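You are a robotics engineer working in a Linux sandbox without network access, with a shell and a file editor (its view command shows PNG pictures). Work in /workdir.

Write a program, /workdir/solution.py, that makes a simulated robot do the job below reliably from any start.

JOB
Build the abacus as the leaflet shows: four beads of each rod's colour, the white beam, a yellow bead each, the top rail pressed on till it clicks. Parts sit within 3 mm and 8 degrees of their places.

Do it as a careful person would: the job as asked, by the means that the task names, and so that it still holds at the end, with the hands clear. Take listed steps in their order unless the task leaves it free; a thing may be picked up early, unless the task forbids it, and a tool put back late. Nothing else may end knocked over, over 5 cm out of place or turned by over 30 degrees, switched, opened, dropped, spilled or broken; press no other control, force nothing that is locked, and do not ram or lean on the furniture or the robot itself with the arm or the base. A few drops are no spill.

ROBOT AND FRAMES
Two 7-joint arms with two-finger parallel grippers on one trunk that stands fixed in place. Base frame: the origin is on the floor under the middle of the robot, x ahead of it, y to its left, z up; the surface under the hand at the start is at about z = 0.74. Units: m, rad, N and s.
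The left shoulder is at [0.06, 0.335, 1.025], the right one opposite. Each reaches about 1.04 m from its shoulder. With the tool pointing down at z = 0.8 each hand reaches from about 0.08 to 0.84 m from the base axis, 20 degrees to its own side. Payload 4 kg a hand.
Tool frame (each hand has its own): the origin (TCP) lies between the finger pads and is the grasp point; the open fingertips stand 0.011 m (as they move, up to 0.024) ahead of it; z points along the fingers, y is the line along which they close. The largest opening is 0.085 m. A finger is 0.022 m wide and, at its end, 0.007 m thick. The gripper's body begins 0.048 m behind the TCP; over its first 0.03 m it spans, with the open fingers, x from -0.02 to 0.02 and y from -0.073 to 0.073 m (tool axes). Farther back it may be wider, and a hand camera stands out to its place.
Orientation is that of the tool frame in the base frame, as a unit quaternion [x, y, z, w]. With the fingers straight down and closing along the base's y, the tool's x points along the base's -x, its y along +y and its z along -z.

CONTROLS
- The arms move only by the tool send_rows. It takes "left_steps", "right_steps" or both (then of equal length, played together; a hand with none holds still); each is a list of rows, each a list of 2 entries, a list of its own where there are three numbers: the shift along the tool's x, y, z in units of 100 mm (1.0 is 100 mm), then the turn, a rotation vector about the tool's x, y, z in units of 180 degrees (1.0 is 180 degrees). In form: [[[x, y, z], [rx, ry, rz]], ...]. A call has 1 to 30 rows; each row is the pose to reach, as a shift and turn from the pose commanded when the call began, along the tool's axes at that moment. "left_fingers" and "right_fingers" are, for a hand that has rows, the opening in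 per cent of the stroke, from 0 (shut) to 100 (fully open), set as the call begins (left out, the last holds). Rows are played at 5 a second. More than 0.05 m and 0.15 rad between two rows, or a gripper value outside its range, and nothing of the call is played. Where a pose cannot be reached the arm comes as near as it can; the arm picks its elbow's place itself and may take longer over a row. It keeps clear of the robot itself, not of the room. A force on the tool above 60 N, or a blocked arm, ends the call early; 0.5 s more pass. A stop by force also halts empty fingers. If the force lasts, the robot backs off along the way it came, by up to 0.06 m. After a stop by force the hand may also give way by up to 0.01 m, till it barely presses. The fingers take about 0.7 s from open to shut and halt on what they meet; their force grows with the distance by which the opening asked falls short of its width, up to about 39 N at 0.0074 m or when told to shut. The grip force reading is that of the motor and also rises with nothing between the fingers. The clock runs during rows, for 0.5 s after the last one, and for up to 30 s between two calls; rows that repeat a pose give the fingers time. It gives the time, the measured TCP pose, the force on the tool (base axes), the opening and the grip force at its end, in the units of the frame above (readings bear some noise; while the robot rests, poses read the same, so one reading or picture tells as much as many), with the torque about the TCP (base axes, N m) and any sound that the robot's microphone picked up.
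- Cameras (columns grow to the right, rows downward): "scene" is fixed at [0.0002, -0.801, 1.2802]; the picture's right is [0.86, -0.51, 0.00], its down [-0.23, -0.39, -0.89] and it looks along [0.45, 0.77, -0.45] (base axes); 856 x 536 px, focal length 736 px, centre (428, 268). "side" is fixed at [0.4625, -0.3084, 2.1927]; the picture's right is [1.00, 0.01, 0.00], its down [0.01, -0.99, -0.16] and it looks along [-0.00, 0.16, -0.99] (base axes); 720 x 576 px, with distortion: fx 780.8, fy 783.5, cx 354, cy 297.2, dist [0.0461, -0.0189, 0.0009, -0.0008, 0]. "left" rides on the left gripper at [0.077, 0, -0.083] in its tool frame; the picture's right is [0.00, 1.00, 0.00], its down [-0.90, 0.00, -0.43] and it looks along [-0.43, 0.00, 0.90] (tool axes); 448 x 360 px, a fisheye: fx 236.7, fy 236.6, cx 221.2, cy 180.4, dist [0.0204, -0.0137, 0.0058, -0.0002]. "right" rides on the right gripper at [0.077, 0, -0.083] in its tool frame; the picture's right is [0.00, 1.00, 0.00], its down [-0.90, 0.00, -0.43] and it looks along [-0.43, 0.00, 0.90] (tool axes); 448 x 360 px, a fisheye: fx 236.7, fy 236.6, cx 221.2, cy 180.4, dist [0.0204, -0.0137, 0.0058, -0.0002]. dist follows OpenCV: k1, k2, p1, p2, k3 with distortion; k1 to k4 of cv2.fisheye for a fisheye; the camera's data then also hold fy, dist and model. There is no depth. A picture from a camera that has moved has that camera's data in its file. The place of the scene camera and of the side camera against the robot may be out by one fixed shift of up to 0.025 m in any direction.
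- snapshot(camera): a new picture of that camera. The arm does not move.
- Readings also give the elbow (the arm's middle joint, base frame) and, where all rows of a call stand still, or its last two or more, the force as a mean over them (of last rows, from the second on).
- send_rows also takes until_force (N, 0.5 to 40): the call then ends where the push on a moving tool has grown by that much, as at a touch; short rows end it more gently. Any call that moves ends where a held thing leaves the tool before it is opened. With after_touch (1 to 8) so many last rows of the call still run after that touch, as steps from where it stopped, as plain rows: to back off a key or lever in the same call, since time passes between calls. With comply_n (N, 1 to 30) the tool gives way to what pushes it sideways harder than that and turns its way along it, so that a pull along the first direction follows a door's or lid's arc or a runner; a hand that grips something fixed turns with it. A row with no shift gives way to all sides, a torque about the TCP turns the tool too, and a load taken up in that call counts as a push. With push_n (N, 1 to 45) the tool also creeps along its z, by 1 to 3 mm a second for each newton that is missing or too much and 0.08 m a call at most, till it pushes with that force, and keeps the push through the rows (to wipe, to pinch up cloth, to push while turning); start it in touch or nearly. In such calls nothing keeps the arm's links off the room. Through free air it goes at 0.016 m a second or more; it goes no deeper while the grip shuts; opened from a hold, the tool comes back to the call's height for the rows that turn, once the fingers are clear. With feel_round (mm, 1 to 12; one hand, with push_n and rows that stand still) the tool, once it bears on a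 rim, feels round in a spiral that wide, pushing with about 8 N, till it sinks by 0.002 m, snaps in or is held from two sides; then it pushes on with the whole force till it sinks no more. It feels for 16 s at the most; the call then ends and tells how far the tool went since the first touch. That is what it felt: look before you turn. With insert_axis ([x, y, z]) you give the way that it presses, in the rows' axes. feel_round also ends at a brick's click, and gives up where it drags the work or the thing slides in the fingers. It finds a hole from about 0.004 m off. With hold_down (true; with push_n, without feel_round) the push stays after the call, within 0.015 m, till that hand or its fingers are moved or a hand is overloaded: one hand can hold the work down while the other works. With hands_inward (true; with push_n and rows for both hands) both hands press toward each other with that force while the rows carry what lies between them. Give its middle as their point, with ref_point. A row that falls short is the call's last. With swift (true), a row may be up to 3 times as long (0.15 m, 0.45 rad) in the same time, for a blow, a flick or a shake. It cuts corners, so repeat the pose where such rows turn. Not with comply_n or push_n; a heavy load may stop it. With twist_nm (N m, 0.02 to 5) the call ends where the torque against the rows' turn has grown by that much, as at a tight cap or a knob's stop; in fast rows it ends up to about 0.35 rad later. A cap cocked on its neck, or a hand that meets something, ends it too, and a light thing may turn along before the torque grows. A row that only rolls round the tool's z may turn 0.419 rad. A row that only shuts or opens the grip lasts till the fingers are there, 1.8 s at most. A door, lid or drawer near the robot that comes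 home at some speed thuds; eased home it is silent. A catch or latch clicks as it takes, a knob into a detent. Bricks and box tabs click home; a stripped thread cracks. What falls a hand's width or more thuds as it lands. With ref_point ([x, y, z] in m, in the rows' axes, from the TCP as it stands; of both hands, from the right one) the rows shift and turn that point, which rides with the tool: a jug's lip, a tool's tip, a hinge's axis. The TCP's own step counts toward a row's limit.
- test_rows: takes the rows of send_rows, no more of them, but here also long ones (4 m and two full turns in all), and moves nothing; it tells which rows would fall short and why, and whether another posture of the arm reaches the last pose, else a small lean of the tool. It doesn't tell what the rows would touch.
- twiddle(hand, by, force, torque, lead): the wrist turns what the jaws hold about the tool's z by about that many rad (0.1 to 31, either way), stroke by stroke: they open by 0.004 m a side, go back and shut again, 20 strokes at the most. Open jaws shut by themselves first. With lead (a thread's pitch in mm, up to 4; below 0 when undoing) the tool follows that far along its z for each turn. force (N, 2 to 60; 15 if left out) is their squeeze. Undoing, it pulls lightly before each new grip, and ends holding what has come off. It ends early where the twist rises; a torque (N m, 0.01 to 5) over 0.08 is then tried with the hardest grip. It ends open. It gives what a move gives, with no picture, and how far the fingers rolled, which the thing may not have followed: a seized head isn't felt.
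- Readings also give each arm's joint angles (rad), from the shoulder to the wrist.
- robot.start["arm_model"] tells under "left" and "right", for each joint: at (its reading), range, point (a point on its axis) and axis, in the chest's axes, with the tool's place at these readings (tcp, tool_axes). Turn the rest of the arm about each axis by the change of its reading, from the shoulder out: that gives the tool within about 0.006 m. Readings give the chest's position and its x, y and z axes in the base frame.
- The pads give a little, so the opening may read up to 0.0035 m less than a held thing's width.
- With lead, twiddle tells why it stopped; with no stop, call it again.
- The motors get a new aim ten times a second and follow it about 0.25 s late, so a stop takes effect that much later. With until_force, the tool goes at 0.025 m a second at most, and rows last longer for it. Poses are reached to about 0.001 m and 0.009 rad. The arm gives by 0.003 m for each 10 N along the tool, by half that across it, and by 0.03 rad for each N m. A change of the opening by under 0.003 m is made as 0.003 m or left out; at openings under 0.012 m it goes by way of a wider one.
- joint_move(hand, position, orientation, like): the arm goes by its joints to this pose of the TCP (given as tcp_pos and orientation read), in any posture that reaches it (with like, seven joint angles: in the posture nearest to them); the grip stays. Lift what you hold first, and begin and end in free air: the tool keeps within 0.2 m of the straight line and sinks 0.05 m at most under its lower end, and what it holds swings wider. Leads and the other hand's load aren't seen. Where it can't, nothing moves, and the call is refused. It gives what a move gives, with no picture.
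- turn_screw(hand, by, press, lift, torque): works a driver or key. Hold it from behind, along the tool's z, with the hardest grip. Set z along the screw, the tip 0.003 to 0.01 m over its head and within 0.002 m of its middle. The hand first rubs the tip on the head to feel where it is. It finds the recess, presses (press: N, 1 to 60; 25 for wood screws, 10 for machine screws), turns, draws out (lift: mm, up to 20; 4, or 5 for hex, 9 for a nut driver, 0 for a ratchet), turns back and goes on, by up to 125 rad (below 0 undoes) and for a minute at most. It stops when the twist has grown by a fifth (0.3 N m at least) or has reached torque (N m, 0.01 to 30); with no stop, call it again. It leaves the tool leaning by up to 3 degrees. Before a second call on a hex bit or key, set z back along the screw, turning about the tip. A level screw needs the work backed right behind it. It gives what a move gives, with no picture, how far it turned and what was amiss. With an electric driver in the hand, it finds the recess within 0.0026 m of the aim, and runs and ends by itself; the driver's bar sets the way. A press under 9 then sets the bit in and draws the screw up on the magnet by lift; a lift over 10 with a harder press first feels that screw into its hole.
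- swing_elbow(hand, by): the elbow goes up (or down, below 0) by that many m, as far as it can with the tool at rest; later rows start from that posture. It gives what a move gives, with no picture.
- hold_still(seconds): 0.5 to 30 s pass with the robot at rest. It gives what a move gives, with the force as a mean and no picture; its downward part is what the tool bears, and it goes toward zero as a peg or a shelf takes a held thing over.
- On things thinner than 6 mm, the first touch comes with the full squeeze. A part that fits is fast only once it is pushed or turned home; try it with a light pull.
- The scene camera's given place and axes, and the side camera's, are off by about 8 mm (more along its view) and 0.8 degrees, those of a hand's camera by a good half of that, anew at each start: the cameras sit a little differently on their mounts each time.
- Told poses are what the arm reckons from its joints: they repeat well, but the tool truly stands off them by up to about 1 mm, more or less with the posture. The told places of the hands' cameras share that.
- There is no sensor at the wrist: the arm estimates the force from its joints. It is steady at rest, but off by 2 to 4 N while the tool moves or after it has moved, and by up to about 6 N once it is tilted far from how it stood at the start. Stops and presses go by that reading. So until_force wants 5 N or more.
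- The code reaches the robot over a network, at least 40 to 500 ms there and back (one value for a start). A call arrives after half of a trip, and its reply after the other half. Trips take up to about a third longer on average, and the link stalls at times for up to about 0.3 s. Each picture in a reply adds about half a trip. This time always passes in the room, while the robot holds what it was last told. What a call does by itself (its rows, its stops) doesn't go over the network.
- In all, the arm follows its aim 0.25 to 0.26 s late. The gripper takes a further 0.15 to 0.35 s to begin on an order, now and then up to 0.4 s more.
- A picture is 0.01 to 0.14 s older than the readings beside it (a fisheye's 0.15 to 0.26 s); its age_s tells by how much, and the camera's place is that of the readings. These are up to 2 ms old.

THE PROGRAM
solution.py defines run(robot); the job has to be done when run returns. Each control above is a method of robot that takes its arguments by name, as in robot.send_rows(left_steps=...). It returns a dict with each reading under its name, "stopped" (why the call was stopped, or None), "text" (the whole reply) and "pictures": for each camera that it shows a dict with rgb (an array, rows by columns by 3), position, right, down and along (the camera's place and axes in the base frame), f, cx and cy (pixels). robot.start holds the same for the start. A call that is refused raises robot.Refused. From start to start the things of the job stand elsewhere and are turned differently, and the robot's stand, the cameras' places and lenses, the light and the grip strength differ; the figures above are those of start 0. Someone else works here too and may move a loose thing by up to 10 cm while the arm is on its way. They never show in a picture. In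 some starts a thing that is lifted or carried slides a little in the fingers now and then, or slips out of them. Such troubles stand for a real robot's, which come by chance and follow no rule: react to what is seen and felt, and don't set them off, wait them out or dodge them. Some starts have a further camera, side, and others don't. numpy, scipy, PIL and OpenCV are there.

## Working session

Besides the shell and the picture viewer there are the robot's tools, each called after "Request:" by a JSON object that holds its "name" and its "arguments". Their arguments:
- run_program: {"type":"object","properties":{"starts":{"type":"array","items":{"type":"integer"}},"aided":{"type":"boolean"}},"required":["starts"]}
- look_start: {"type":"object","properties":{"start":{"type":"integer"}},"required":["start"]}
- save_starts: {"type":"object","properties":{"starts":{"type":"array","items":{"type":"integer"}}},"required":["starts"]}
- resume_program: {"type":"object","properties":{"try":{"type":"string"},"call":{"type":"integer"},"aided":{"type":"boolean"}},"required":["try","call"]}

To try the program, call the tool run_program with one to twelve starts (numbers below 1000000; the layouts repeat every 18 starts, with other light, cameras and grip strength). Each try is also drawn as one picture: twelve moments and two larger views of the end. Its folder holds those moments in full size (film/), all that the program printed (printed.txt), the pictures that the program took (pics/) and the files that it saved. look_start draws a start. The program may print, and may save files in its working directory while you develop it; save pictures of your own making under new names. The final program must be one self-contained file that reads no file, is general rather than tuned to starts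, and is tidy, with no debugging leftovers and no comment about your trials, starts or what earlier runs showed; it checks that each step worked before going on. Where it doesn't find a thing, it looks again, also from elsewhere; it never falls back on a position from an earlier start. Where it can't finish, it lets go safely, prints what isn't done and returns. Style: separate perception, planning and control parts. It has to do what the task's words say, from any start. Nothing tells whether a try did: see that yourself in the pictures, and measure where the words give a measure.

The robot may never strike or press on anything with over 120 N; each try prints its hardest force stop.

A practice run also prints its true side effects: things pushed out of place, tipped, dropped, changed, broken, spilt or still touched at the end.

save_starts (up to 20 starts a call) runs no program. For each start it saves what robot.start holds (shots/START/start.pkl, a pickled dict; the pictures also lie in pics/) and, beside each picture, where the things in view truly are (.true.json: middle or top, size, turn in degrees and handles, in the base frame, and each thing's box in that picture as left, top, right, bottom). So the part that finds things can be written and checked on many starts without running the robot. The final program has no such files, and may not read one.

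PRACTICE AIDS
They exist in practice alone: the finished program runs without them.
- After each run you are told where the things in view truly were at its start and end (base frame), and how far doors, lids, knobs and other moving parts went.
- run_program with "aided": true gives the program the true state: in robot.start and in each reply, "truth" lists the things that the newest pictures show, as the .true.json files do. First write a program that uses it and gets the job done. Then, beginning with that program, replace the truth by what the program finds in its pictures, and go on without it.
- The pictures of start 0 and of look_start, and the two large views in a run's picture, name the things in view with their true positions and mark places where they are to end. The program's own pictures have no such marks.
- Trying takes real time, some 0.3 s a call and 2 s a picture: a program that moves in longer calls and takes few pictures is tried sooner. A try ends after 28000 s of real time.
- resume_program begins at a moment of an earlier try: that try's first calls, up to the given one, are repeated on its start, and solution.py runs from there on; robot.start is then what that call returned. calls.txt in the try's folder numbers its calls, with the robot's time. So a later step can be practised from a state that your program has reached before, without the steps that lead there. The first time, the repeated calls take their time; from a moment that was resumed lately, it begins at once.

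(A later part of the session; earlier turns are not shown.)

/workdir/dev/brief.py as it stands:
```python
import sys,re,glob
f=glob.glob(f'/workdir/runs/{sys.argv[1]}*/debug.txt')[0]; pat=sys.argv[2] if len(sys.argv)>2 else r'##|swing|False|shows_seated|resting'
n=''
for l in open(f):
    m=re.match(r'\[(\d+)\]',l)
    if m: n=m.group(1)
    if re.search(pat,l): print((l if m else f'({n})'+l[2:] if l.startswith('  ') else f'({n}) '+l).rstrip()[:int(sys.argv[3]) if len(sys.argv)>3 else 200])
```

```bash
cd /workdir && python dev/brief.py 031_start79 'check_base|##' 170 | head -70
```

```text
(49)  check_base 0.1s True [560.  -26.8 740.1] yaw 173.8 tilt 0.1 [1222.87    0.95]
(51)  check_base 0.0s True [560.  -26.8 740.1] yaw 173.8 tilt 0.1 [935.12   0.86]
(57)  check_base 0.0s True [560.3 -26.9 739.9] yaw 173.8 tilt 0.1 [629.79   0.87]
(62)  check_base 0.1s True [559.7 -27.2 740.1] yaw 173.8 tilt 0.0 [856.25   0.9 ]
(65)  check_base 0.1s True [559.7 -27.2 740.1] yaw 173.8 tilt 0.0 [292.36   0.9 ]
(67)  check_base 0.0s True [559.7 -27.2 740.1] yaw 173.8 tilt 0.0 [57.4   0.65]
(73)  check_base 0.1s True [560.3 -27.3 740. ] yaw 173.9 tilt 0.0 [578.49   0.93]
(78)  check_base 0.1s True [559.6 -26.9 739.9] yaw 173.8 tilt 0.1 [811.21   0.87]
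(80)  check_base 0.1s True [559.6 -26.9 739.9] yaw 173.8 tilt 0.1 [616.71   0.83]
(82)  check_base 0.0s True [559.6 -26.9 739.9] yaw 173.8 tilt 0.1 [166.06   0.71]
(88)  check_base 0.1s True [560.2 -27.8 739.9] yaw 174.0 tilt 0.0 [499.9    0.91]
(95)  check_base 0.1s True [560.8 -26.2 740. ] yaw 173.2 tilt 0.0 [788.99   0.89]
(98)  check_base 0.0s True [561.3 -26.3 740. ] yaw 173.1 tilt 0.0 [437.83   0.79]
(100)  check_base 0.0s True [561.3 -26.3 740. ] yaw 173.1 tilt 0.0 [175.56   0.64]
(106)  check_base 0.1s True [560.9 -25.5 740. ] yaw 173.1 tilt 0.1 [874.94   0.79]
(111)  check_base 0.1s True [560.7 -26.1 740. ] yaw 172.9 tilt 0.0 [732.27   0.9 ]
(114)  check_base 0.1s True [560.7 -26.1 740. ] yaw 172.9 tilt 0.0 [401.86   0.76]
(116)  check_base 0.0s True [560.7 -26.1 740. ] yaw 172.9 tilt 0.0 [54.95  0.34]
(122)  check_base 0.1s True [560.6 -25.8 740.2] yaw 173.0 tilt 0.0 [704.15   0.91]
(128)  check_base 0.1s True [560.1 -26.3 739.9] yaw 173.1 tilt 0.1 [946.52   0.88]
(131)  check_base 0.1s True [560.1 -26.3 739.9] yaw 173.1 tilt 0.1 [461.37   0.85]
(133)  check_base 0.0s True [560.1 -26.3 739.9] yaw 173.1 tilt 0.1 [87.94  0.5 ]
(139)  check_base 0.1s True [561.3 -25.9 740. ] yaw 173.0 tilt 0.1 [674.6   0.9]
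(145)  check_base 0.1s True [560.9 -25.8 740. ] yaw 173.0 tilt 0.1 [876.87   0.92]
(148)  check_base 0.1s True [560.9 -25.8 740. ] yaw 173.0 tilt 0.1 [576.41   0.83]
(150)  check_base 0.0s True [560.9 -25.8 740. ] yaw 173.0 tilt 0.1 [120.04   0.42]
(154) ## blue bead 3: it slipped out of the left hand.
(165)  check_base 0.0s True [560.9 -25.8 740. ] yaw 173.0 tilt 0.1 [0. 0.]
(167)  check_base 0.0s True [560.9 -25.8 740. ] yaw 173.0 tilt 0.1 [0. 0.]
(173)  check_base 0.1s True [559.3 -25.5 740.1] yaw 173.0 tilt 0.1 [667.09   0.9 ]
(178)  check_base 0.1s True [560.8 -26.1 740. ] yaw 173.1 tilt 0.1 [916.23   0.9 ]
(180)  check_base 0.0s True [560.8 -26.1 740. ] yaw 173.1 tilt 0.1 [0. 0.]
(182)  check_base 0.0s True [560.8 -26.1 740. ] yaw 173.1 tilt 0.1 [0. 0.]
(188)  check_base 0.1s True [561.3 -25.5 740.2] yaw 173.1 tilt 0.0 [544.82   0.84]
(190)  check_base 0.1s True [561.2 -25.8 740. ] yaw 173.1 tilt 0.1 [469.     0.86]
(195)  check_base 0.1s True [561.8 -25.4 740. ] yaw 173.1 tilt 0.1 [862.21   0.89]
(198)  check_base 0.1s True [561.8 -25.4 740. ] yaw 173.1 tilt 0.1 [645.41   0.77]
(200)  check_base 0.0s True [561.8 -25.4 740. ] yaw 173.1 tilt 0.1 [203.25   0.88]
(206)  check_base 0.1s True [561.5 -25.6 739.9] yaw 173.0 tilt 0.1 [768.37   0.89]
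(211)  check_base 0.1s True [561.1 -25.4 739.7] yaw 173.0 tilt 0.1 [903.33   0.91]
(214)  check_base 0.1s True [561.1 -25.4 739.7] yaw 173.0 tilt 0.1 [597.16   0.85]
(216)  check_base 0.0s True [561.1 -25.4 739.7] yaw 173.0 tilt 0.1 [241.23   0.34]
(222)  check_base 0.1s True [560.3 -25.7 739.9] yaw 173.0 tilt 0.1 [705.79   0.85]
(227)  check_base 0.1s True [560.3 -26.  739.7] yaw 173.1 tilt 0.1 [908.68   0.87]
(230)  check_base 0.0s True [560.3 -26.  739.7] yaw 173.1 tilt 0.1 [248.86   0.98]
(232)  check_base 0.0s True [560.3 -26.  739.7] yaw 173.1 tilt 0.1 [34.09  0.59]
(238)  check_base 0.1s True [561.4 -25.4 740. ] yaw 173.0 tilt 0.1 [717.82   0.91]
(243)  check_base 0.1s True [560.9 -25.3 739.7] yaw 173.0 tilt 0.1 [829.26   0.94]
(245)  check_base 0.1s True [560.9 -25.3 739.7] yaw 173.0 tilt 0.1 [334.7   0.8]
(247)  check_base 0.0s True [560.9 -25.3 739.7] yaw 173.0 tilt 0.1 [64.53  0.06]
(253)  check_base 0.1s True [561.6 -25.  740.2] yaw 172.8 tilt 0.1 [538.6   0.9]
(258)  check_base 0.1s True [561.2 -25.6 739.9] yaw 173.0 tilt 0.1 [792.49   0.93]
(260)  check_base 0.1s True [561.2 -25.6 739.9] yaw 173.0 tilt 0.1 [142.25   0.78]
(262)  check_base 0.0s True [561.2 -25.6 739.9] yaw 173.0 tilt 0.1 [31.49  0.44]
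(268)  check_base 0.1s True [561.3 -25.8 740. ] yaw 172.9 tilt 0.1 [695.61   0.93]
(274)  check_base 0.1s True [561.1 -25.8 740. ] yaw 173.0 tilt 0.1 [461.88   0.93]
(277)  check_base 0.1s True [561.1 -25.8 740. ] yaw 173.0 tilt 0.1 [466.74   0.73]
(279)  check_base 0.0s True [561.1 -25.8 740. ] yaw 173.0 tilt 0.1 [183.33   0.62]
(285)  check_base 0.1s True [560.1 -26.  739.9] yaw 173.1 tilt 0.0 [455.22   0.92]
(290)  check_base 0.0s True [560.  -26.2 740. ] yaw 173.1 tilt 0.0 [404.34   0.89]
(292)  check_base 0.1s True [560.  -26.2 740. ] yaw 173.1 tilt 0.0 [287.91   0.83]
(294)  check_base 0.0s True [560.  -26.2 740. ] yaw 173.1 tilt 0.0 [32.01  0.38]
(300)  check_base 0.1s True [560.1 -25.6 739.9] yaw 173.0 tilt 0.1 [504.75   0.96]
(305)  check_base 0.1s True [560.3 -26.3 740.1] yaw 173.1 tilt 0.0 [506.14   0.9 ]
(308)  check_base 0.1s True [560.3 -26.3 740.1] yaw 173.1 tilt 0.0 [555.33   0.82]
(310)  check_base 0.0s True [560.3 -26.3 740.1] yaw 173.1 tilt 0.0 [285.23   0.78]
(312)  check_base 0.0s True [560.3 -26.3 740.1] yaw 173.1 tilt 0.0 [400.83   0.81]
(318)  check_base 0.1s True [561.3 -25.4 739.8] yaw 173.1 tilt 0.1 [549.76   0.84]
(324)  check_base 0.1s True [561.9 -26.1 739.7] yaw 173.0 tilt 0.1 [514.84   0.9 ]
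(326)  check_base 0.0s True [561.9 -26.1 739.7] yaw 173.0 tilt 0.1 [28.55  1.  ]
```

```bash
cd /workdir && awk '/^\[86\]/,/^\[96\]/' runs/031_start79/debug.txt | cut -c1-330; echo; awk '/^\[55\]/,/^\[64\]/' runs/031_start81/debug.txt | cut -c1-330; echo;  awk '/^\[71\]/,/^\[79\]/' runs/031_start81/debug.txt | cut -c1-330
```

```text
[86] send_rows left 5 {} t 210.2 [0.7571, 0.0978, 0.8295] q [0.31, 1.08, -0.09, 0.8, 0.16, 1.06, 0.68] ey 0.2211 w 0.036 F [-0.3, 1.0, -0.1] []
[87] send_rows left 16 {} t 214.1 [0.6006, -0.0322, 0.9596] q [0.81, 0.64, 0.21, 1.32, 0.13, 0.84, -0.63] ey 0.1489 w 0.036 F [0.0, -1.2, 0.5] []
[88] snap left
    find_in_hand 0.6s 0.77 [-4.2  1.5 19.7] axis [19.  -2.1] [604.6 -34.1 939.9] yaw 173.5 tilt 4.8
    check_base 0.1s True [560.2 -27.8 739.9] yaw 174.0 tilt 0.0 [499.9    0.91]
    line_up 0.8s cost 0.21 lift 34 yaw/lean [174.   2.  19.   0.]
[89] send_rows left 24 {'until_force': 7} t 218.6 [0.602, -0.0311, 0.9294] q [0.78, 0.72, 0.18, 1.24, 0.1, 0.92, -0.6] ey 0.1371 w 0.036 F [-0.2, -1.0, 0.3] ['stopped in row 12 (left hand): the force on the tool changed by as much as was asked; the ']
[90] send_rows left 30 {'until_force': 10} t 225.2 [0.6025, -0.0312, 0.8715] q [0.79, 0.79, 0.19, 1.32, 0.11, 0.78, -0.63] ey 0.121 w 0.036 F [-1.0, 2.1, 2.0] []
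[91] send_rows left 4 {'until_force': 10} t 226.6 [0.6029, -0.0309, 0.8647] q [0.79, 0.8, 0.19, 1.33, 0.11, 0.76, -0.63] ey 0.1201 w 0.036 F [-0.7, 2.0, 1.9] []
[92] send_rows left 2 {'left_fingers': 54.11764705882352} t 228.1 [0.6028, -0.0314, 0.8646] q [0.79, 0.8, 0.19, 1.33, 0.11, 0.76, -0.63] ey 0.119 w 0.0461 F [0.0, 0.2, -0.3] []
[93] send_rows left 4 {} t 229.5 [0.6031, -0.0317, 0.9557] q [0.78, 0.7, 0.18, 1.19, 0.1, 0.99, -0.59] ey 0.142 w 0.0461 F [0.2, -0.4, 0.1] []
[94] send_rows left 4 {} t 231.0 [0.6151, 0.0672, 0.9511] q [0.47, 0.81, 0.08, 0.94, -0.06, 1.4, -0.3] ey 0.197 w 0.0461 F [0.8, -1.5, -0.7] []
[95] snap left
    check_base 0.1s True [560.8 -26.2 740. ] yaw 173.2 tilt 0.0 [788.99   0.89]
    shows_seated 0.0s red bead 3 True 0.93
    choose_grip 0.5s right cost 1.95 open 0.049 red [622.2 105.1 753.1] yaw -0.2 tilt 32.0 yaw/lean [-90.  -1.  20.   0.] hold [ 0.   0.  18.9] [-12.   0.]
[96] send_rows left 13 {} t 235.1 [0.4206, 0.3602, 1.0614] q [0.07, 0.13, 0.18, 1.67, -0.02, 1.34, 0.12] ey 0.3318 w 0.0461 F [-0.7, -0.6, -1.3] []

[55] send_rows left 6 {} t 144.4 [0.6494, 0.2126, 0.8349] q [-0.02, 0.85, -0.22, 1.3, -0.04, 0.92, 1.21] ey 0.3411 w 0.0359 F [-1.5, -0.1, 0.1] []
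[56] send_rows left 12 {} t 147.5 [0.6749, 0.0009, 0.9571] q [0.49, 0.87, 0.04, 0.83, -0.06, 1.24, 0.15] ey 0.1838 w 0.0359 F [0.3, 0.8, 0.5] []
[57] snap left
    find_in_hand 0.6s 0.80 [-1.4  1.7 17.4] axis [11.6 -0. ] [675.8  -1.8 939.8] yaw 145.3 tilt 0.5
    check_base 0.1s True [640.5  23.  740.3] yaw 145.4 tilt 0.0 [569.19   0.94]
    line_up 0.8s cost 0.35 lift 70 yaw/lean [145.   0.  12.   0.]
[58] send_rows left 24 {'until_force': 7} t 153.7 [0.6762, 0.0, 0.8846] q [0.5, 0.92, 0.04, 0.95, -0.06, 1.07, 0.15] ey 0.1759 w 0.0359 F [-0.7, 0.1, -1.8] ['stopped in row 20 (left hand): the force on the tool changed by as much as was asked; the ']
[59] send_rows left 13 {'until_force': 10} t 156.9 [0.6764, 0.0, 0.8617] q [0.49, 0.94, 0.04, 0.98, -0.06, 1.01, 0.15] ey 0.1731 w 0.0359 F [0.5, -0.3, 0.8] []
[60] send_rows left 2 {'left_fingers': 54.00000000000001} t 158.3 [0.6767, -0.0002, 0.8621] q [0.49, 0.94, 0.04, 0.98, -0.06, 1.02, 0.15] ey 0.1731 w 0.0464 F [-0.4, -0.3, 0.3] []
[61] send_rows left 4 {} t 159.7 [0.6773, 0.0009, 0.9539] q [0.49, 0.88, 0.04, 0.81, -0.05, 1.25, 0.14] ey 0.182 w 0.0464 F [-1.0, -1.7, -0.1] []
[62] send_rows left 4 {} t 161.2 [0.6031, -0.0716, 0.953] q [0.64, 1.04, 0.05, 0.45, -0.04, 1.65, -0.02] ey 0.117 w 0.0464 F [0.1, 0.8, -0.4] []
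[63] snap left
    check_base 0.1s True [639.9  23.7 740. ] yaw 145.3 tilt 0.1 [922.29   0.96]
    shows_seated 0.0s red bead 1 True 1.0
    choose_grip 1.4s left cost 0.52 open 0.049 red [782.2 267.8 757. ] yaw -0.0 tilt 0.0 yaw/lean [150.  -0.  12.   0.] hold [ 0.   0.  17.4] [12.  0.]
[64] send_rows left 13 {'left_fingers': 57.64705882352941} t 166.3 [0.7681, 0.2764, 0.9532] q [0.03, 0.94, -0.01, 0.68, -0.1, 1.34, 0.51] ey 0.326 w 0.0491 F [0.3, 0.3, -0.6] []

[71] send_rows left 6 {} t 178.0 [0.78, 0.2688, 0.8344] q [0.04, 1.05, -0.02, 0.83, -0.09, 1.07, 0.52] ey 0.3218 w 0.0359 F [0.3, 1.1, -0.8] []
[72] send_rows left 14 {} t 181.6 [0.6751, -0.0002, 0.956] q [0.49, 0.87, 0.03, 0.82, -0.05, 1.24, 0.15] ey 0.1841 w 0.0359 F [-0.6, -0.8, 0.0] []
[73] snap left
    find_in_hand 0.6s 0.82 [-0.8  1.1 17.9] axis [12.5  0.1] [676.9  -2.8 938.3] yaw 145.0 tilt 0.5
    check_base 0.1s True [640.6  23.7 740.1] yaw 145.4 tilt 0.0 [555.07   0.92]
    line_up 0.8s cost 0.08 lift 52 yaw/lean [145.  -0.  13.   0.]
[74] send_rows left 24 {'until_force': 7} t 188.4 [0.675, 0.0007, 0.862] q [0.49, 0.93, 0.02, 1.0, -0.05, 0.99, 0.14] ey 0.177 w 0.0359 F [0.3, -0.6, 0.1] []
[75] send_rows left 2 {'left_fingers': 54.00000000000001} t 189.8 [0.675, 0.0007, 0.8622] q [0.49, 0.93, 0.02, 1.0, -0.05, 0.99, 0.14] ey 0.177 w 0.0456 F [0.6, -0.6, 0.3] []
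[76] send_rows left 4 {} t 191.3 [0.6761, 0.0012, 0.955] q [0.48, 0.86, 0.02, 0.84, -0.04, 1.22, 0.14] ey 0.186 w 0.0456 F [-0.1, -0.2, 1.5] []
[77] send_rows left 4 {} t 192.9 [0.6031, -0.0711, 0.9518] q [0.64, 1.04, 0.04, 0.45, -0.04, 1.65, -0.02] ey 0.1168 w 0.0456 F [-0.5, -0.2, 0.3] []
[78] snap left
    check_base 0.1s True [639.7  22.9 740. ] yaw 145.8 tilt 0.1 [891.95   0.97]
    shows_seated 0.0s red bead 2 True 0.0
    choose_grip 0.7s left cost 0.52 open 0.049 red [630.5 400.3 757. ] yaw 0.0 tilt 0.0 yaw/lean [150.  -0.  12.   0.] hold [-0.   0.  17.4] [12.  0.]
[79] send_rows left 16 {'left_fingers': 57.64705882352941} t 198.0 [0.6181, 0.409, 0.9523] q [-0.22, 0.57, 0.01, 1.4, -0.17, 1.02, 0.83] ey 0.3832 w 0.0488 F [0.0, -0.3, 0.0] []
```

```bash
cd /workdir && awk '/^\[133\]/,/^\[160\]/' runs/031_start81/debug.txt | cut -c1-260
```

```text
[133] send_rows left 6 {} t 312.4 [0.4719, 0.3001, 0.8247] q [0.21, 0.55, 0.18, 1.94, -0.15, 0.66, 0.6] ey 0.29 w 0.0359 F [-0.3, -0.9, -2.1] []
[134] send_rows left 15 {} t 316.1 [0.641, 0.023, 0.954] q [0.53, 0.96, 0.16, 0.62, -0.13, 1.57, 0.16] ey 0.16 w 0.0359 F [0.5, 0.7, -1.0] []
[135] snap left
    find_in_hand 0.8s 0.84 [-0.3  1.6 16.1] axis [ 0.2 -0.1] [639.8  21.9 937.9] yaw 145.9 tilt 0.5
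    check_base 0.1s True [640.   22.4 740.1] yaw 145.8 tilt 0.0 [672.01   0.92]
    line_up 1.0s cost 0.17 lift 55 yaw/lean [146.   0.   0.   0.]
[136] send_rows left 23 {'until_force': 7} t 322.8 [0.641, 0.0236, 0.8631] q [0.53, 0.99, 0.14, 0.85, -0.13, 1.31, 0.18] ey 0.1549 w 0.0359 F [-0.8, 0.1, 0.2] []
[137] send_rows left 2 {'left_fingers': 54.00000000000001} t 324.3 [0.641, 0.0237, 0.8633] q [0.53, 0.99, 0.14, 0.85, -0.13, 1.31, 0.18] ey 0.155 w 0.0464 F [-0.7, 0.1, 0.2] []
[138] send_rows left 4 {} t 325.7 [0.6415, 0.0234, 0.9516] q [0.52, 0.95, 0.14, 0.65, -0.12, 1.54, 0.16] ey 0.1641 w 0.0464 F [1.4, 1.0, -0.7] []
[139] send_rows left 4 {} t 327.2 [0.5839, -0.0614, 0.9526] q [0.7, 0.94, 0.18, 0.66, -0.15, 1.55, 0.02] ey 0.116 w 0.0464 F [0.4, -0.7, 0.4] []
[140] snap left
    check_base 0.1s True [638.3  23.9 739.8] yaw 145.9 tilt 0.1 [830.96   0.87]
    shows_seated 0.0s blue bead 2 True 1.0
    choose_grip 0.9s left cost 0.30 open 0.049 blue [740.  200.2 757. ] yaw 0.0 tilt 0.0 yaw/lean [150.   0.  -0.   0.] hold [ 0.   0.  15.9] [-0.  0.]
[141] send_rows left 11 {'left_fingers': 57.64705882352941} t 331.4 [0.7252, 0.2035, 0.9519] q [0.22, 1.04, 0.17, 0.45, -0.15, 1.65, 0.38] ey 0.256 w 0.0491 F [0.2, 1.2, 0.0] []
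[142] snap left
    check_base 0.1s True [638.3  23.9 739.8] yaw 145.9 tilt 0.1 [971.01   0.28]
    review 0.2s n=11 blue [739.7 200.3 757. ] yaw 0.0 tilt 0.0
    choose_grip 0.2s left cost 0.28 open 0.049 blue [739.7 200.3 757. ] yaw 0.0 tilt 0.0 yaw/lean [150.   0.  -0.   0.] hold [ 0.   0.  15.9] [-0.  0.]
[143] send_rows left 5 {'left_fingers': 57.64705882352941} t 333.9 [0.7401, 0.2009, 0.8328] q [0.23, 1.14, 0.16, 0.61, -0.14, 1.39, 0.39] ey 0.249 w 0.0491 F [-0.3, 0.3, 0.4] []
[144] snap left
    check_base 0.0s True [638.3  23.9 739.8] yaw 145.9 tilt 0.1 [568.19   0.29]
    review 0.7s n=11 blue [739.7 200.5 757. ] yaw 0.0 tilt 0.0
    choose_grip 0.2s left cost 0.28 open 0.049 blue [739.7 200.5 757. ] yaw 0.0 tilt 0.0 yaw/lean [150.  -0.  -0.   0.] hold [ 0.   0.  15.9] [0. 0.]
[145] send_rows left 9 {'until_force': 9, 'left_fingers': 57.64705882352941} t 338.4 [0.7395, 0.2003, 0.7728] q [0.23, 1.2, 0.15, 0.68, -0.15, 1.26, 0.39] ey 0.246 w 0.0491 F [0.2, -0.2, -0.3] []
[146] snap left
    still_there 0.0s False [740.1 202.8 757. ] yaw 0.0 tilt 0.0 [426.45   0.02]
[147] send_rows left 3 {} t 339.9 [0.7406, 0.2006, 0.8332] q [0.22, 1.14, 0.15, 0.61, -0.14, 1.39, 0.39] ey 0.2499 w 0.0491 F [1.2, -0.6, -0.6] []
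[148] send_rows left 9 {} t 342.5 [0.5927, 0.2316, 0.9512] q [0.32, 0.62, 0.26, 1.3, -0.16, 1.23, 0.13] ey 0.257 w 0.0491 F [0.4, -0.1, 0.6] []
[149] send_rows left 2 {'left_fingers': 99.99999999999999} t 344.1 [0.593, 0.2316, 0.9512] q [0.32, 0.63, 0.26, 1.3, -0.16, 1.24, 0.13] ey 0.257 w 0.085 F [0.4, -0.1, 0.6] []
[150] snap left
[151] send_rows left 15 {} t 348.1 [0.7385, 0.273, 0.9415] q [0.19, 1.07, 0.53, 0.46, -0.46, 1.67, -1.34] ey 0.2671 w 0.085 F [-0.3, 0.2, -1.7] []
[152] snap left
[153] send_rows left 14 {} t 351.8 [0.7294, 0.2046, 0.942] q [0.25, 1.07, 0.36, 0.44, -0.32, 1.66, 0.1] ey 0.2431 w 0.085 F [-0.8, -1.4, 0.8] []
[154] snap left
[155] send_rows left 14 {} t 355.4 [0.7128, 0.1376, 0.9418] q [0.31, 1.06, 0.14, 0.45, -0.12, 1.64, 1.51] ey 0.222 w 0.085 F [1.0, 1.2, 1.4] []
[156] snap left
    search 2.1s n=11 green [560.9 168.  757. ] yaw 0.0 tilt 0.0; yellow [790.5 363.6 757. ] yaw -0.0 tilt 0.0; yellow [597.2 267.5 757. ] yaw 0.0 tilt 0.0; blue [775.8 282.1 757. ] yaw -0.0 tilt 0.0
## blue bead 3: it does not show between the fingers.
    choose_grip 0.8s left cost 0.64 open 0.049 blue [775.8 282.1 757. ] yaw -0.0 tilt 0.0 yaw/lean [120.   0.  12.   0.] hold [ 0.   0.  17.4] [12.  0.]
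[157] send_rows left 10 {'left_fingers': 57.64705882352941} t 361.8 [0.7671, 0.2962, 0.9444] q [0.0, 1.03, 0.17, 0.52, -0.34, 1.51, 1.13] ey 0.334 w 0.0491 F [-0.6, 0.6, -0.6] []
[158] snap left
    check_base 0.1s True [638.3  23.9 739.8] yaw 145.9 tilt 0.1 [449.02   0.34]
    review 0.4s n=11 blue [776.7 282.5 757. ] yaw -0.0 tilt 0.0
    choose_grip 0.2s left cost 0.53 open 0.049 blue [776.7 282.5 757. ] yaw -0.0 tilt 0.0 yaw/lean [120.   0.  12.   0.] hold [ 0.   0.  17.4] [12. -0.]
[159] send_rows left 5 {'left_fingers': 57.64705882352941} t 364.4 [0.7692, 0.2967, 0.8329] q [0.01, 1.09, 0.15, 0.74, -0.34, 1.23, 1.2] ey 0.3311 w 0.0491 F [1.1, -0.4, -1.0] []
[160] snap left
```

```bash
cd /workdir && awk '/^\[322\]/,/^\[390\]/' runs/031_start83/debug.txt | cut -c1-250 | sed 's/q \[[^]]*\] ey [-0-9.]* //'
```

```text
[322] send_rows right 18 {} t 764.8 [0.4205, -0.3608, 1.0593] w 0.0852 F [-2.2, 0.5, 0.8] []
[323] send_rows left 16 {'left_fingers': 36.47058823529412} t 769.2 [0.6238, -0.069, 0.9531] w 0.0308 F [-1.6, 0.1, -1.2] []
[324] snap left
    check_base 0.1s True [629.   41.3 740. ] yaw -16.6 tilt 0.0 [567.04   0.69]
    holes_show 0.0s 1 0.20
    holes_show 0.0s -1 0.20
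    review 0.4s n=1 rail [627.6 -70.1 759.8] yaw 19.3 tilt 83.1
    choose_grip 0.5s left cost 4.97 open 0.031 rail [627.6 -70.1 759.8] yaw 19.3 tilt 83.1 yaw/lean [-159.   -1.    9.    0.] hold [-9.8 -0.2 12.4] [-0. 57.]
[325] send_rows left 5 {'left_fingers': 36.47058823529412} t 772.5 [0.6264, -0.0694, 0.8327] w 0.0308 F [-1.5, 0.1, 0.4] []
[326] snap left
    check_base 0.0s True [629.   41.3 740. ] yaw -16.6 tilt 0.0 [612.5    0.63]
    holes_show 0.0s 1 0.20
    holes_show 0.0s -1 0.20
    review 0.6s n=1 rail [627.3 -70.3 760. ] yaw 19.3 tilt 82.7
    choose_grip 0.5s left cost 4.97 open 0.031 rail [627.3 -70.3 760. ] yaw 19.3 tilt 82.7 yaw/lean [-159.   -1.    9.    0.] hold [-9.8 -0.2 12.4] [ 0. 57.]
[327] send_rows left 8 {'until_force': 9, 'left_fingers': 36.47058823529412} t 777.5 [0.6345, -0.0676, 0.7737] w 0.0308 F [1.7, -0.6, -0.1] []
[328] snap left
    still_there 0.1s True [626.5 -69.9 760. ] yaw 19.1 tilt 82.7 [1388.95    0.52]
[329] send_rows left 2 {'left_fingers': 0.0} t 779.9 [0.6342, -0.0671, 0.7739] w 0.0168 F [-1.5, 0.5, -0.6] []
[330] send_rows left 6 {} t 781.6 [0.6343, -0.0668, 0.8346] w 0.0 F [-0.9, 1.3, -0.5] ['stopped in row 6 (left hand): the held thing left the tool; the commanded pose is now the ']
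## top rail: it slipped out of the left hand.
[331] send_rows left 14 {} t 785.2 [0.5108, 0.0187, 0.9541] w 0.0 F [-0.8, 0.3, -1.9] []
[332] send_rows left 2 {'left_fingers': 99.99999999999999} t 787.4 [0.511, 0.0185, 0.9541] w 0.0852 F [-0.8, 0.2, -1.8] []
[333] snap left
[334] send_rows left 15 {} t 791.6 [0.6547, 0.0012, 0.942] w 0.0852 F [-2.7, 1.4, -1.5] []
[335] snap left
[336] send_rows left 14 {} t 795.7 [0.619, -0.056, 0.9411] w 0.0852 F [-1.4, 1.1, 0.4] []
[337] snap left
[338] send_rows left 14 {} t 799.8 [0.5774, -0.1104, 0.9414] w 0.0852 F [-0.4, -0.5, -1.1] []
[339] snap left
    holes_show 0.0s 1 0.06
    holes_show 0.0s -1 0.20
    search 15.2s n=1 rail [628.5 -61.4 758.6] yaw 11.5 tilt 81.6
    choose_grip 0.7s right cost 5.20 open 0.031 rail [628.5 -61.4 758.6] yaw 11.5 tilt 81.6 yaw/lean [-167.   -3.   10.    0.] hold [-9.8 -0.2 13.9] [ 0. 57.]
[340] send_rows left 19 {} t 820.8 [0.4191, 0.3606, 1.0599] w 0.0852 F [-0.8, 0.8, -1.2] []
[341] send_rows right 13 {'right_fingers': 36.47058823529412} t 825.2 [0.6258, -0.0587, 0.9457] w 0.0312 F [-2.9, -0.1, -0.8] []
[342] snap right
    check_base 0.1s True [628.2  41.6 740. ] yaw -16.6 tilt 0.1 [619.5    0.68]
    holes_show 0.0s 1 0.20
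    holes_show 0.0s -1 0.20
    review 0.4s n=1 rail [627.9 -61.4 758.5] yaw 11.5 tilt 82.4
    choose_grip 0.4s right cost 5.19 open 0.031 rail [627.9 -61.4 758.5] yaw 11.5 tilt 82.4 yaw/lean [-167.   -2.   10.    0.] hold [-9.8 -0.2 13.9] [ 0. 57.]
[343] send_rows right 5 {'right_fingers': 36.47058823529412} t 828.4 [0.6251, -0.0603, 0.8329] w 0.0312 F [-1.6, 0.7, -0.7] []
[344] snap right
    check_base 0.0s True [628.2  41.6 740. ] yaw -16.6 tilt 0.1 [537.79   0.54]
    holes_show 0.0s 1 0.20
    holes_show 0.0s -1 0.20
    review 0.7s n=1 rail [627.5 -61.5 758.5] yaw 11.5 tilt 82.4
    choose_grip 0.4s right cost 5.19 open 0.031 rail [627.5 -61.5 758.5] yaw 11.5 tilt 82.4 yaw/lean [-167.   -2.   10.    0.] hold [-9.8 -0.2 13.9] [ 0. 57.]
[345] send_rows right 9 {'until_force': 9, 'right_fingers': 36.47058823529412} t 833.6 [0.6342, -0.0595, 0.7734] w 0.0312 F [-3.4, 0.5, 1.1] []
[346] snap right
    still_there 0.1s True [627.  -60.6 758.3] yaw 11.2 tilt 82.4 [1439.28    0.45]
[347] send_rows right 2 {'right_fingers': 0.0} t 835.7 [0.6343, -0.0595, 0.7738] w 0.0172 F [-2.9, 0.7, 1.2] []
[348] send_rows right 5 {} t 837.5 [0.6348, -0.0592, 0.8339] w 0.0172 F [-3.2, -0.2, -1.7] []
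    line_up 0.0s None
[349] send_rows left 2 {'left_fingers': 49.99999999999999} t 839.3 [0.4195, 0.3601, 1.0597] w 0.0424 F [-1.5, 0.7, -0.3] []
    handover 1.0s 6.73 [ 460. -140.  970.] yaw 160.0 tilt 135.0 taking [-53.5   0.   16.3] yaw 180.0 tilt 168.0
[350] send_rows right 30 {} t 847.1 [0.46, -0.1404, 0.9701] w 0.0172 F [1.4, -1.5, -1.4] []
[351] send_rows right 1 {} t 848.1 [0.4602, -0.1402, 0.9699] w 0.0172 F [0.4, -1.4, -1.4] []
[352] snap right
    holes_show 0.0s 1 0.20
    holes_show 0.0s -1 0.20
    find_in_hand 1.1s 0.94 [-9.5  0.1 16.8] axis [ 0.2 57.3] [ 473.2 -132.1  958.1] yaw 151.7 tilt 45.0
[353] send_rows left 17 {} t 854.0 [0.5494, -0.1126, 1.0209] w 0.0424 F [-3.2, -1.2, 0.8] []
[354] snap left
    holes_show 0.0s 1 0.07
    holes_show 0.0s -1 0.20
    find_in_hand 2.3s 0.71 [-11.4   0.4  13.3] axis [ 0.3 57.3] [ 474.2 -134.9  960.8] yaw 151.0 tilt 45.1
[355] send_rows left 8 {'until_force': 9, 'left_fingers': 49.99999999999999} t 860.1 [0.5246, -0.1499, 0.9806] w 0.0424 F [-3.4, -0.7, 0.1] []
[356] snap left
    still_there 0.1s True [ 474.5 -135.3  961.1] yaw 151.1 tilt 45.1 [890.33   0.52]
[357] send_rows left 2 {'left_fingers': 0.0} t 862.5 [0.5246, -0.1499, 0.9811] w 0.026 F [-3.6, -1.1, 0.3] []
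[358] send_rows right 2 {'right_fingers': 32.0} t 863.9 [0.4602, -0.1401, 0.9696] w 0.0272 F [1.2, -0.5, 0.3] []
[359] send_rows right 3 {} t 865.3 [0.4457, -0.1794, 1.0119] w 0.0272 F [-1.2, 0.2, -2.0] []
[360] send_rows right 28 {} t 871.8 [0.4201, -0.3532, 1.0591] w 0.0272 F [-2.7, 0.9, -1.5] []
[361] send_rows right 2 {} t 873.0 [0.4201, -0.3606, 1.0601] w 0.0272 F [-0.8, -0.2, -0.4] []
[362] swing_elbow right 0 {} t 874.8 [0.4202, -0.3604, 1.0602] w 0.0272 F [-1.9, -0.2, -1.3] []
[363] joint_move right 0 {} t 882.7 [0.4194, -0.3599, 1.0594] w 0.0272 F [-1.8, -0.2, 1.3] []
[364] send_rows left 2 {} t 884.0 [0.525, -0.1495, 0.9816] w 0.026 F [-4.4, -0.3, 0.5] []
[365] swing_elbow left 0 {} t 885.1 [0.525, -0.1495, 0.9815] w 0.026 F [-4.4, -0.2, 0.4] []
[366] send_rows left 2 {} t 886.4 [0.525, -0.1494, 0.9815] w 0.026 F [-4.5, -0.3, 0.5] []
[367] send_rows left 4 {} t 888.0 [0.5245, -0.1486, 1.0607] w 0.026 F [-4.3, 0.4, -0.6] []
[368] swing_elbow left 0 {} t 889.1 [0.5245, -0.149, 1.0603] w 0.026 F [-5.4, -0.3, -1.5] []
[369] joint_move left 0 {} t 893.1 [0.4196, 0.36, 1.0601] w 0.026 F [-0.4, 0.7, -2.1] []
[370] send_rows left 24 {} t 898.7 [0.568, 0.1958, 0.9762] w 0.026 F [-1.8, 0.6, -2.1] []
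[371] send_rows left 7 {} t 900.9 [0.6053, 0.1536, 0.9559] w 0.026 F [-0.8, 2.5, -0.4] []
[372] snap left
    holes_show 0.0s 1 0.07
    holes_show 0.0s -1 0.20
    find_in_hand 1.0s 0.89 [-52.    0.2  27.9] axis [-11.8  -0. ] [659.7 137.7 939.5] yaw -16.5 tilt 0.2
    check_base 0.1s True [629.1  41.3 739.9] yaw -16.7 tilt 0.0 [433.53   0.94]
    line_up 1.6s cost 1.55 lift 0 yaw/lean [-17.  -0. -12.   0.]
[373] send_rows left 4 {} t 904.0 [0.5749, 0.0573, 0.9561] w 0.026 F [-0.4, 1.4, -2.3] []
[374] send_rows left 12 {'until_force': 7} t 907.7 [0.5748, 0.0571, 0.924] w 0.026 F [-2.6, 1.5, 2.5] []
[375] send_rows left 2 {'left_fingers': 42.35294117647058} t 909.7 [0.5748, 0.0572, 0.9241] w 0.0364 F [-0.9, -0.4, -1.4] []
[376] send_rows left 2 {} t 910.9 [0.575, 0.0575, 0.9539] w 0.0364 F [-1.3, -0.6, -0.9] []
[377] send_rows left 23 {'left_fingers': 0.0} t 916.3 [0.6252, 0.0428, 0.9666] w 0.0 F [-0.4, -0.4, -1.0] []
[378] send_rows left 3 {'left_fingers': 0.0} t 917.7 [0.6288, 0.0413, 0.9689] w 0.0 F [-1.3, 1.7, -0.5] []
[379] send_rows left 19 {'until_force': 6} t 922.0 [0.6294, 0.041, 0.9404] w 0.0 F [-1.3, 1.4, 1.2] ['stopped in row 17 (left hand): the force on the tool changed by as much as was asked; the ']
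[380] send_rows left 8 {'push_n': 15} t 924.4 [0.6288, 0.0409, 0.9392] w 0.0 F [-4.7, 4.0, 14.6] ['heard: snap']
[381] send_rows left 3 {} t 925.7 [0.6298, 0.0407, 0.9787] w 0.0 F [-0.7, 0.1, 0.3] []
[382] send_rows left 4 {} t 927.4 [0.6575, 0.1382, 0.9531] w 0.0 F [-1.1, -1.0, -1.5] []
[383] snap left
    check_base 0.1s True [628.9  41.3 740. ] yaw -16.6 tilt 0.0 [292.23   0.99]
    shows_seated 0.0s top rail True [944.04   0.56]
[384] send_rows left 12 {} t 931.1 [0.4199, 0.36, 1.0592] w 0.0 F [-3.0, -1.1, -0.5] []
## The abacus is built.
```

View /workdir/runs/031_start83/film.png

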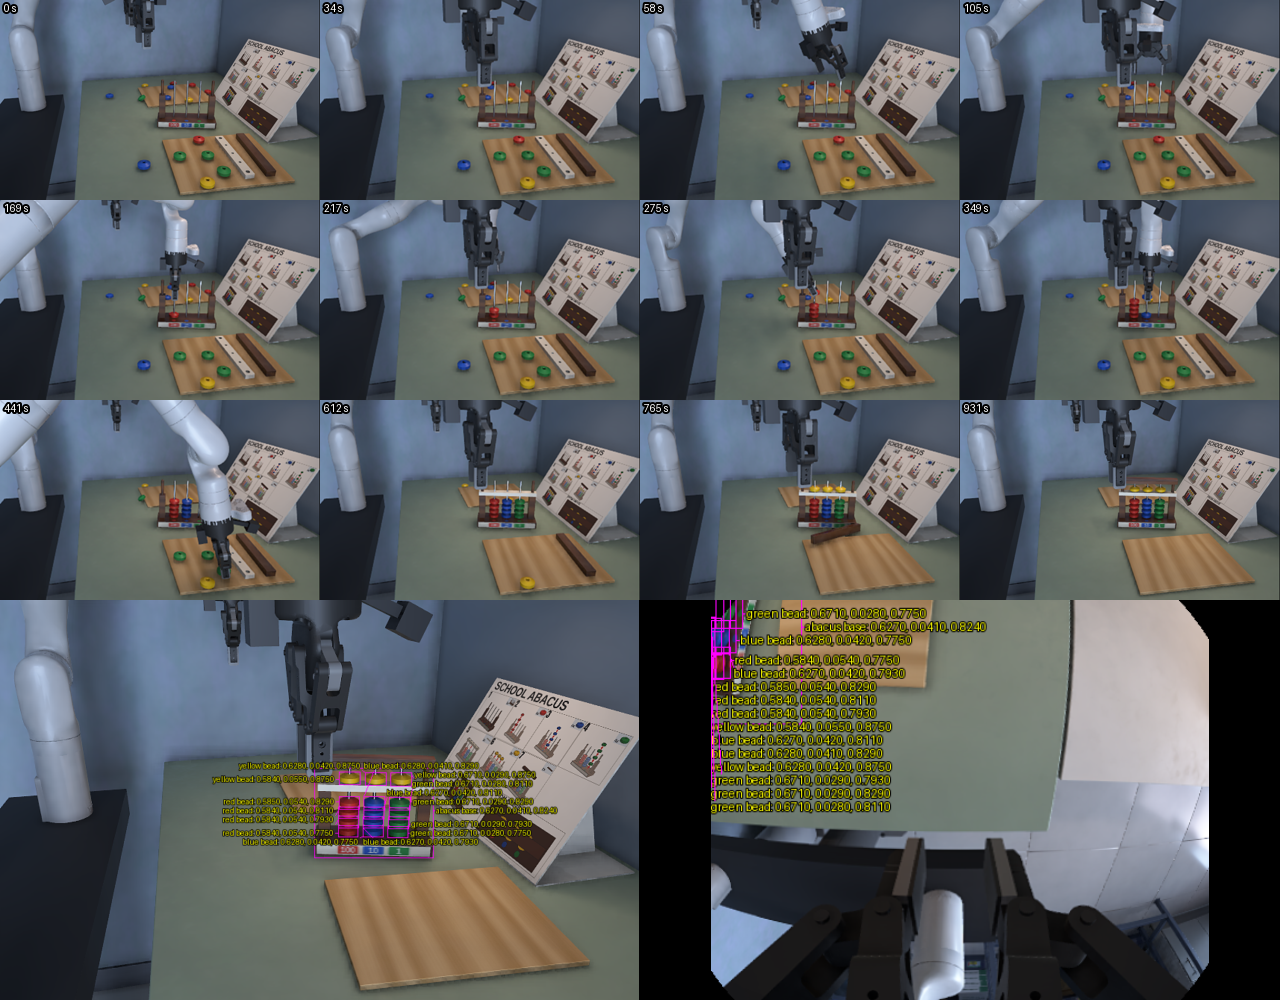

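```bash
cd /workdir && cat dev/lib.py && sed -n 1,60p dev/t61.py
```

```text
import pickle,glob,json,time,sys,os
for _f in sorted(glob.glob('/workdir/'+os.environ.get('SRC','src')+'/[1-8]*.py')): exec(compile(open(_f).read(),_f,'exec'))
np.set_printoptions(precision=2,suppress=True,linewidth=200)
def overlay(view,bodies,others=(),S=3,reach=2.0,crop=None):
    im=cv2.resize((255*(view.light.low+view.light.step*view.light.counts)**(1/GAMMA))[...,::-1].clip(0,255).astype('uint8'),None,fx=S,fy=S,interpolation=cv2.INTER_CUBIC)
    for b in bodies:
        t=Trace(view,b,list(bodies)+list(others),reach)
        for p,n,o,s in zip(t.pixels,t.normals,t.offsets,t.strengths):
            q=(p+0.5)*S-0.5
            cv2.circle(im,tuple(np.round(q*16).astype(int)),14,(0,255,0) if s>0.15 and abs(o)<1 else ((0,200,255) if s>0.15 else (255,0,255)),-1,cv2.LINE_AA,4)
    if crop: im=im[crop[1]*S:crop[3]*S,crop[0]*S:crop[2]*S]
    return im
def tile(ims,n,path='/workdir/dev/a.png'):
    h=max(i.shape[0] for i in ims);w=max(i.shape[1] for i in ims)
    ims=[np.pad(i,((0,h-i.shape[0]),(0,w-i.shape[1]),(0,0))) for i in ims]
    while len(ims)%n: ims.append(np.zeros_like(ims[0]))
    cv2.imwrite(path,np.vstack([np.hstack(ims[i:i+n]) for i in range(0,len(ims),n)]))
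def truth(start):
    th={}
    for f in glob.glob(f'/workdir/shots/{start%18}/pics/*.true.json'):
        for t in json.load(open(f))['things']: th[(t['name'],tuple(t['centre']))]=t
    return list(th.values())
import re,os
class Run:
    """Views of a recorded run by call number."""
    def __init__(s,name):
        s.dir=glob.glob(f'/workdir/runs/{name}*')[0]; s.log=pickle.load(open(s.dir+'/log.pkl','rb')); s.start=s.log[0][2]
        s.text=open(s.dir+'/debug.txt').read(); s.mounts={'left':Mount(),'right':Mount()}
        if os.path.exists(s.dir+'/states.pkl'): s.states=pickle.load(open(s.dir+'/states.pkl','rb'))
        else: s.states={}
        m=re.search(r'calibrate \S+ (.*)',s.text)
        if m:
            for h,(p,r) in zip(('left','right'),eval(m.group(1),{'array':np.array})): s.mounts[h].pose=frame(p*MM,turn(r*DEG))
        if s.states:
            for h,p in s.states[max(s.states)]['mounts'].items(): s.mounts[h].pose=p
        files=[f for f in sorted(glob.glob(s.dir+'/pics/*.png'),key=lambda f:int(os.path.basename(f).split('_')[0])) if not os.path.basename(f).startswith('000')]
        s.snaps=[i for i,l in enumerate(s.log) if l[0]=='snapshot']; s.files=dict(zip(s.snaps,files))
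    def view(s,n):
        h=s.log[n][1]['camera']; pic=dict(s.log[n][2]['pictures'][h]); pic['rgb']=cv2.imread(s.files[n])[...,::-1]
        r=next(l[2] for l in s.log[n::-1] if h+'_tcp_pos' in l[2])
        return View(pic,s.mounts[h],frame(r[h+'_tcp_pos'],Rotation.from_quat(r[h+'_orientation']).as_matrix()),max(0,r[h+'_width']))
    def scene(s,n):
        st=s.states[max(k for k in s.states if k<=n)]; sc=Scene(); sc.dots=st['dots']; sc.wall.pose=st['wall']
        sc.base=Body('base',base_solids(sc.dots),st['base']); sc.leaflet=st['leaflet'] is not None and Body('leaflet',LEAFLET,st['leaflet']) or None
        for step in leaflet_steps(sc.dots)[:st['built']]: sc.build_in(step)
        sc.boards=[Body('board',BOARD,p) for p in st['boards']]; sc.loose=[part(n,p) for n,p in st['loose']]
        return sc
def crop_at(view,point,w=40,h=40):
    u,v=view.project(np.array([point]))[0].round().astype(int); u=np.clip(u,w,view.width-w); v=np.clip(v,h,view.height-h); return (u-w,v-h,u+w,v+h)
"""One step with the part dropped anywhere."""
exec(open('/workdir/dev/t60.py').read().split("if __name__")[0])
def measure(b,h,views): h.hold_is_sure=True; return part(h.held,h.pose@h.hold)
Builder.measure_hold=measure
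_ho=Builder.hand_over
def ho(b,h): _ho(b,h); EV.append('handover')
Builder.hand_over=ho
def dropped(seed,mode):
    b=make(seed); sc=b.scene; g=np.random.default_rng(seed+10**6); b.get_to_know()
    k=g.choice([12,16]) if mode!="bead" else g.choice([3,7,11,15])
    for s in b.steps[:k]:
        sc.build_in(s); sc.loose.remove(sc.parts(s.name)[0])
    step=b.steps[k]; body=sc.parts(step.name)[0]; sc.loose.remove(body); origin=body.place
    while True:
        at=origin+(sc.base.place-origin)*g.uniform(0.2,1); 
        if mode=="near": pose=sc.base.pose@upright((g.uniform(-.08,.08),g.choice([-1,1])*g.uniform(.05,.075),0.015),g.normal(0,0.15))@SIDES[g.choice([0,0,1,3,2 if k==16 else 0])]
        elif mode=="bar": pose=upright(at*[1,1,0]+[*g.normal(0,0.04,2),0.755],g.uniform(-np.pi,np.pi))@SIDES[g.choice([0,0,1,3,2 if k==16 else 0])]
        else: pose=upright(at*[1,1,0]+[*g.normal(0,0.13,2),0.755])
        body.pose=pose; body.pose=lying_pose(body,sc.boards)
        if clearance(body.bulk,[body.pose],sc.obstacles())[0]>0.0005 and 0.18<body.place[0]<1.05 and abs(body.place[1])<sc.wall.place[1]: break
    sc.loose.append(body); b.steps=b.steps[k:]; return b,body,step
if __name__=='__main__':
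  _print=print
  for seed in eval(sys.argv[1]):
    b,body,step=dropped(seed,sys.argv[2]); EV.clear(); msgs=[]; print=lambda *a:msgs.append(a[0].split(': ')[-1]); t=time.process_time()
    where=f'{step.name} at {body.place[:2]} rel {apply(inverse(b.scene.base.pose),body.place)[:2]} yaw {yaw_of(body.pose)/DEG:.0f} side {side_facing(body.name,body.pose)} gap {clearance(body.bulk,[body.pose],[b.scene.base],0.3)[0]/MM:.0f} {clearance(body.bulk,[body.pose],[b.scene.leaflet],0.3)[0]/MM:.0f}'
    Builder.is_seated=lambda b,h,s:not b.scene.parts(s.name) or len(b.scene.parts(s.name))<sum(x.name==s.name for x in b.steps)
    try: ok=b.do_step(step)
    except Mishap as m: ok=False; msgs.append('GIVE UP '+str(m))
    _print(seed,'OK' if ok else 'FAIL',where,f'{time.process_time()-t:.0f}s',{k:v for k,v in Counter(EV).items() if k not in('row','unwind')},dict(Counter(msgs)) or '',{k:round(v/MM) for k,v in GAP.items()},flush=True)
```

```bash
cd /workdir && grep -c joint_move runs/031_*/debug.txt; grep -h -E "^\[(355|359|363|364|366|367|369|370)\]" runs/031_start83/debug.txt | cut -c1-220
```

```text
runs/031_start78/debug.txt:3
runs/031_start79/debug.txt:2
runs/031_start80/debug.txt:3
runs/031_start81/debug.txt:3
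runs/031_start82/debug.txt:2
runs/031_start83/debug.txt:4
runs/031_start84/debug.txt:2
runs/031_start85/debug.txt:2
runs/031_start86/debug.txt:2
runs/031_start87/debug.txt:3
runs/031_start88/debug.txt:3
runs/031_start89/debug.txt:3
[355] send_rows left 8 {'until_force': 9, 'left_fingers': 49.99999999999999} t 860.1 [0.5246, -0.1499, 0.9806] q [0.4, 1.02, -0.28, 0.7, -0.52, 1.52, 0.15] ey 0.197 w 0.0424 F [-3.4, -0.7, 0.1] []
[359] send_rows right 3 {} t 865.3 [0.4457, -0.1794, 1.0119] q [-1.16, 0.7, -1.52, 2.07, 0.08, 0.56, 2.57] ey -0.5799 w 0.0272 F [-1.2, 0.2, -2.0] []
[363] joint_move right 0 {} t 882.7 [0.4194, -0.3599, 1.0594] q [-0.16, 0.13, -0.08, 1.68, 0.01, 1.33, 0.08] ey -0.3439 w 0.0272 F [-1.8, -0.2, 1.3] []
[364] send_rows left 2 {} t 884.0 [0.525, -0.1495, 0.9816] q [0.4, 1.02, -0.28, 0.7, -0.52, 1.52, 0.15] ey 0.197 w 0.026 F [-4.4, -0.3, 0.5] []
[366] send_rows left 2 {} t 886.4 [0.525, -0.1494, 0.9815] q [0.4, 1.02, -0.28, 0.7, -0.52, 1.52, 0.15] ey 0.197 w 0.026 F [-4.5, -0.3, 0.5] []
[367] send_rows left 4 {} t 888.0 [0.5245, -0.1486, 1.0607] q [0.42, 1.01, -0.28, 0.47, -0.52, 1.71, 0.01] ey 0.1911 w 0.026 F [-4.3, 0.4, -0.6] []
[369] joint_move left 0 {} t 893.1 [0.4196, 0.36, 1.0601] q [-0.05, 0.13, 0.04, 1.67, -0.01, 1.34, 0.1] ey 0.3381 w 0.026 F [-0.4, 0.7, -2.1] []
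[370] send_rows left 24 {} t 898.7 [0.568, 0.1958, 0.9762] q [-0.01, 0.55, -0.55, 1.46, 0.45, 1.14, 2.09] ey 0.3389 w 0.026 F [-1.8, 0.6, -2.1] []
```

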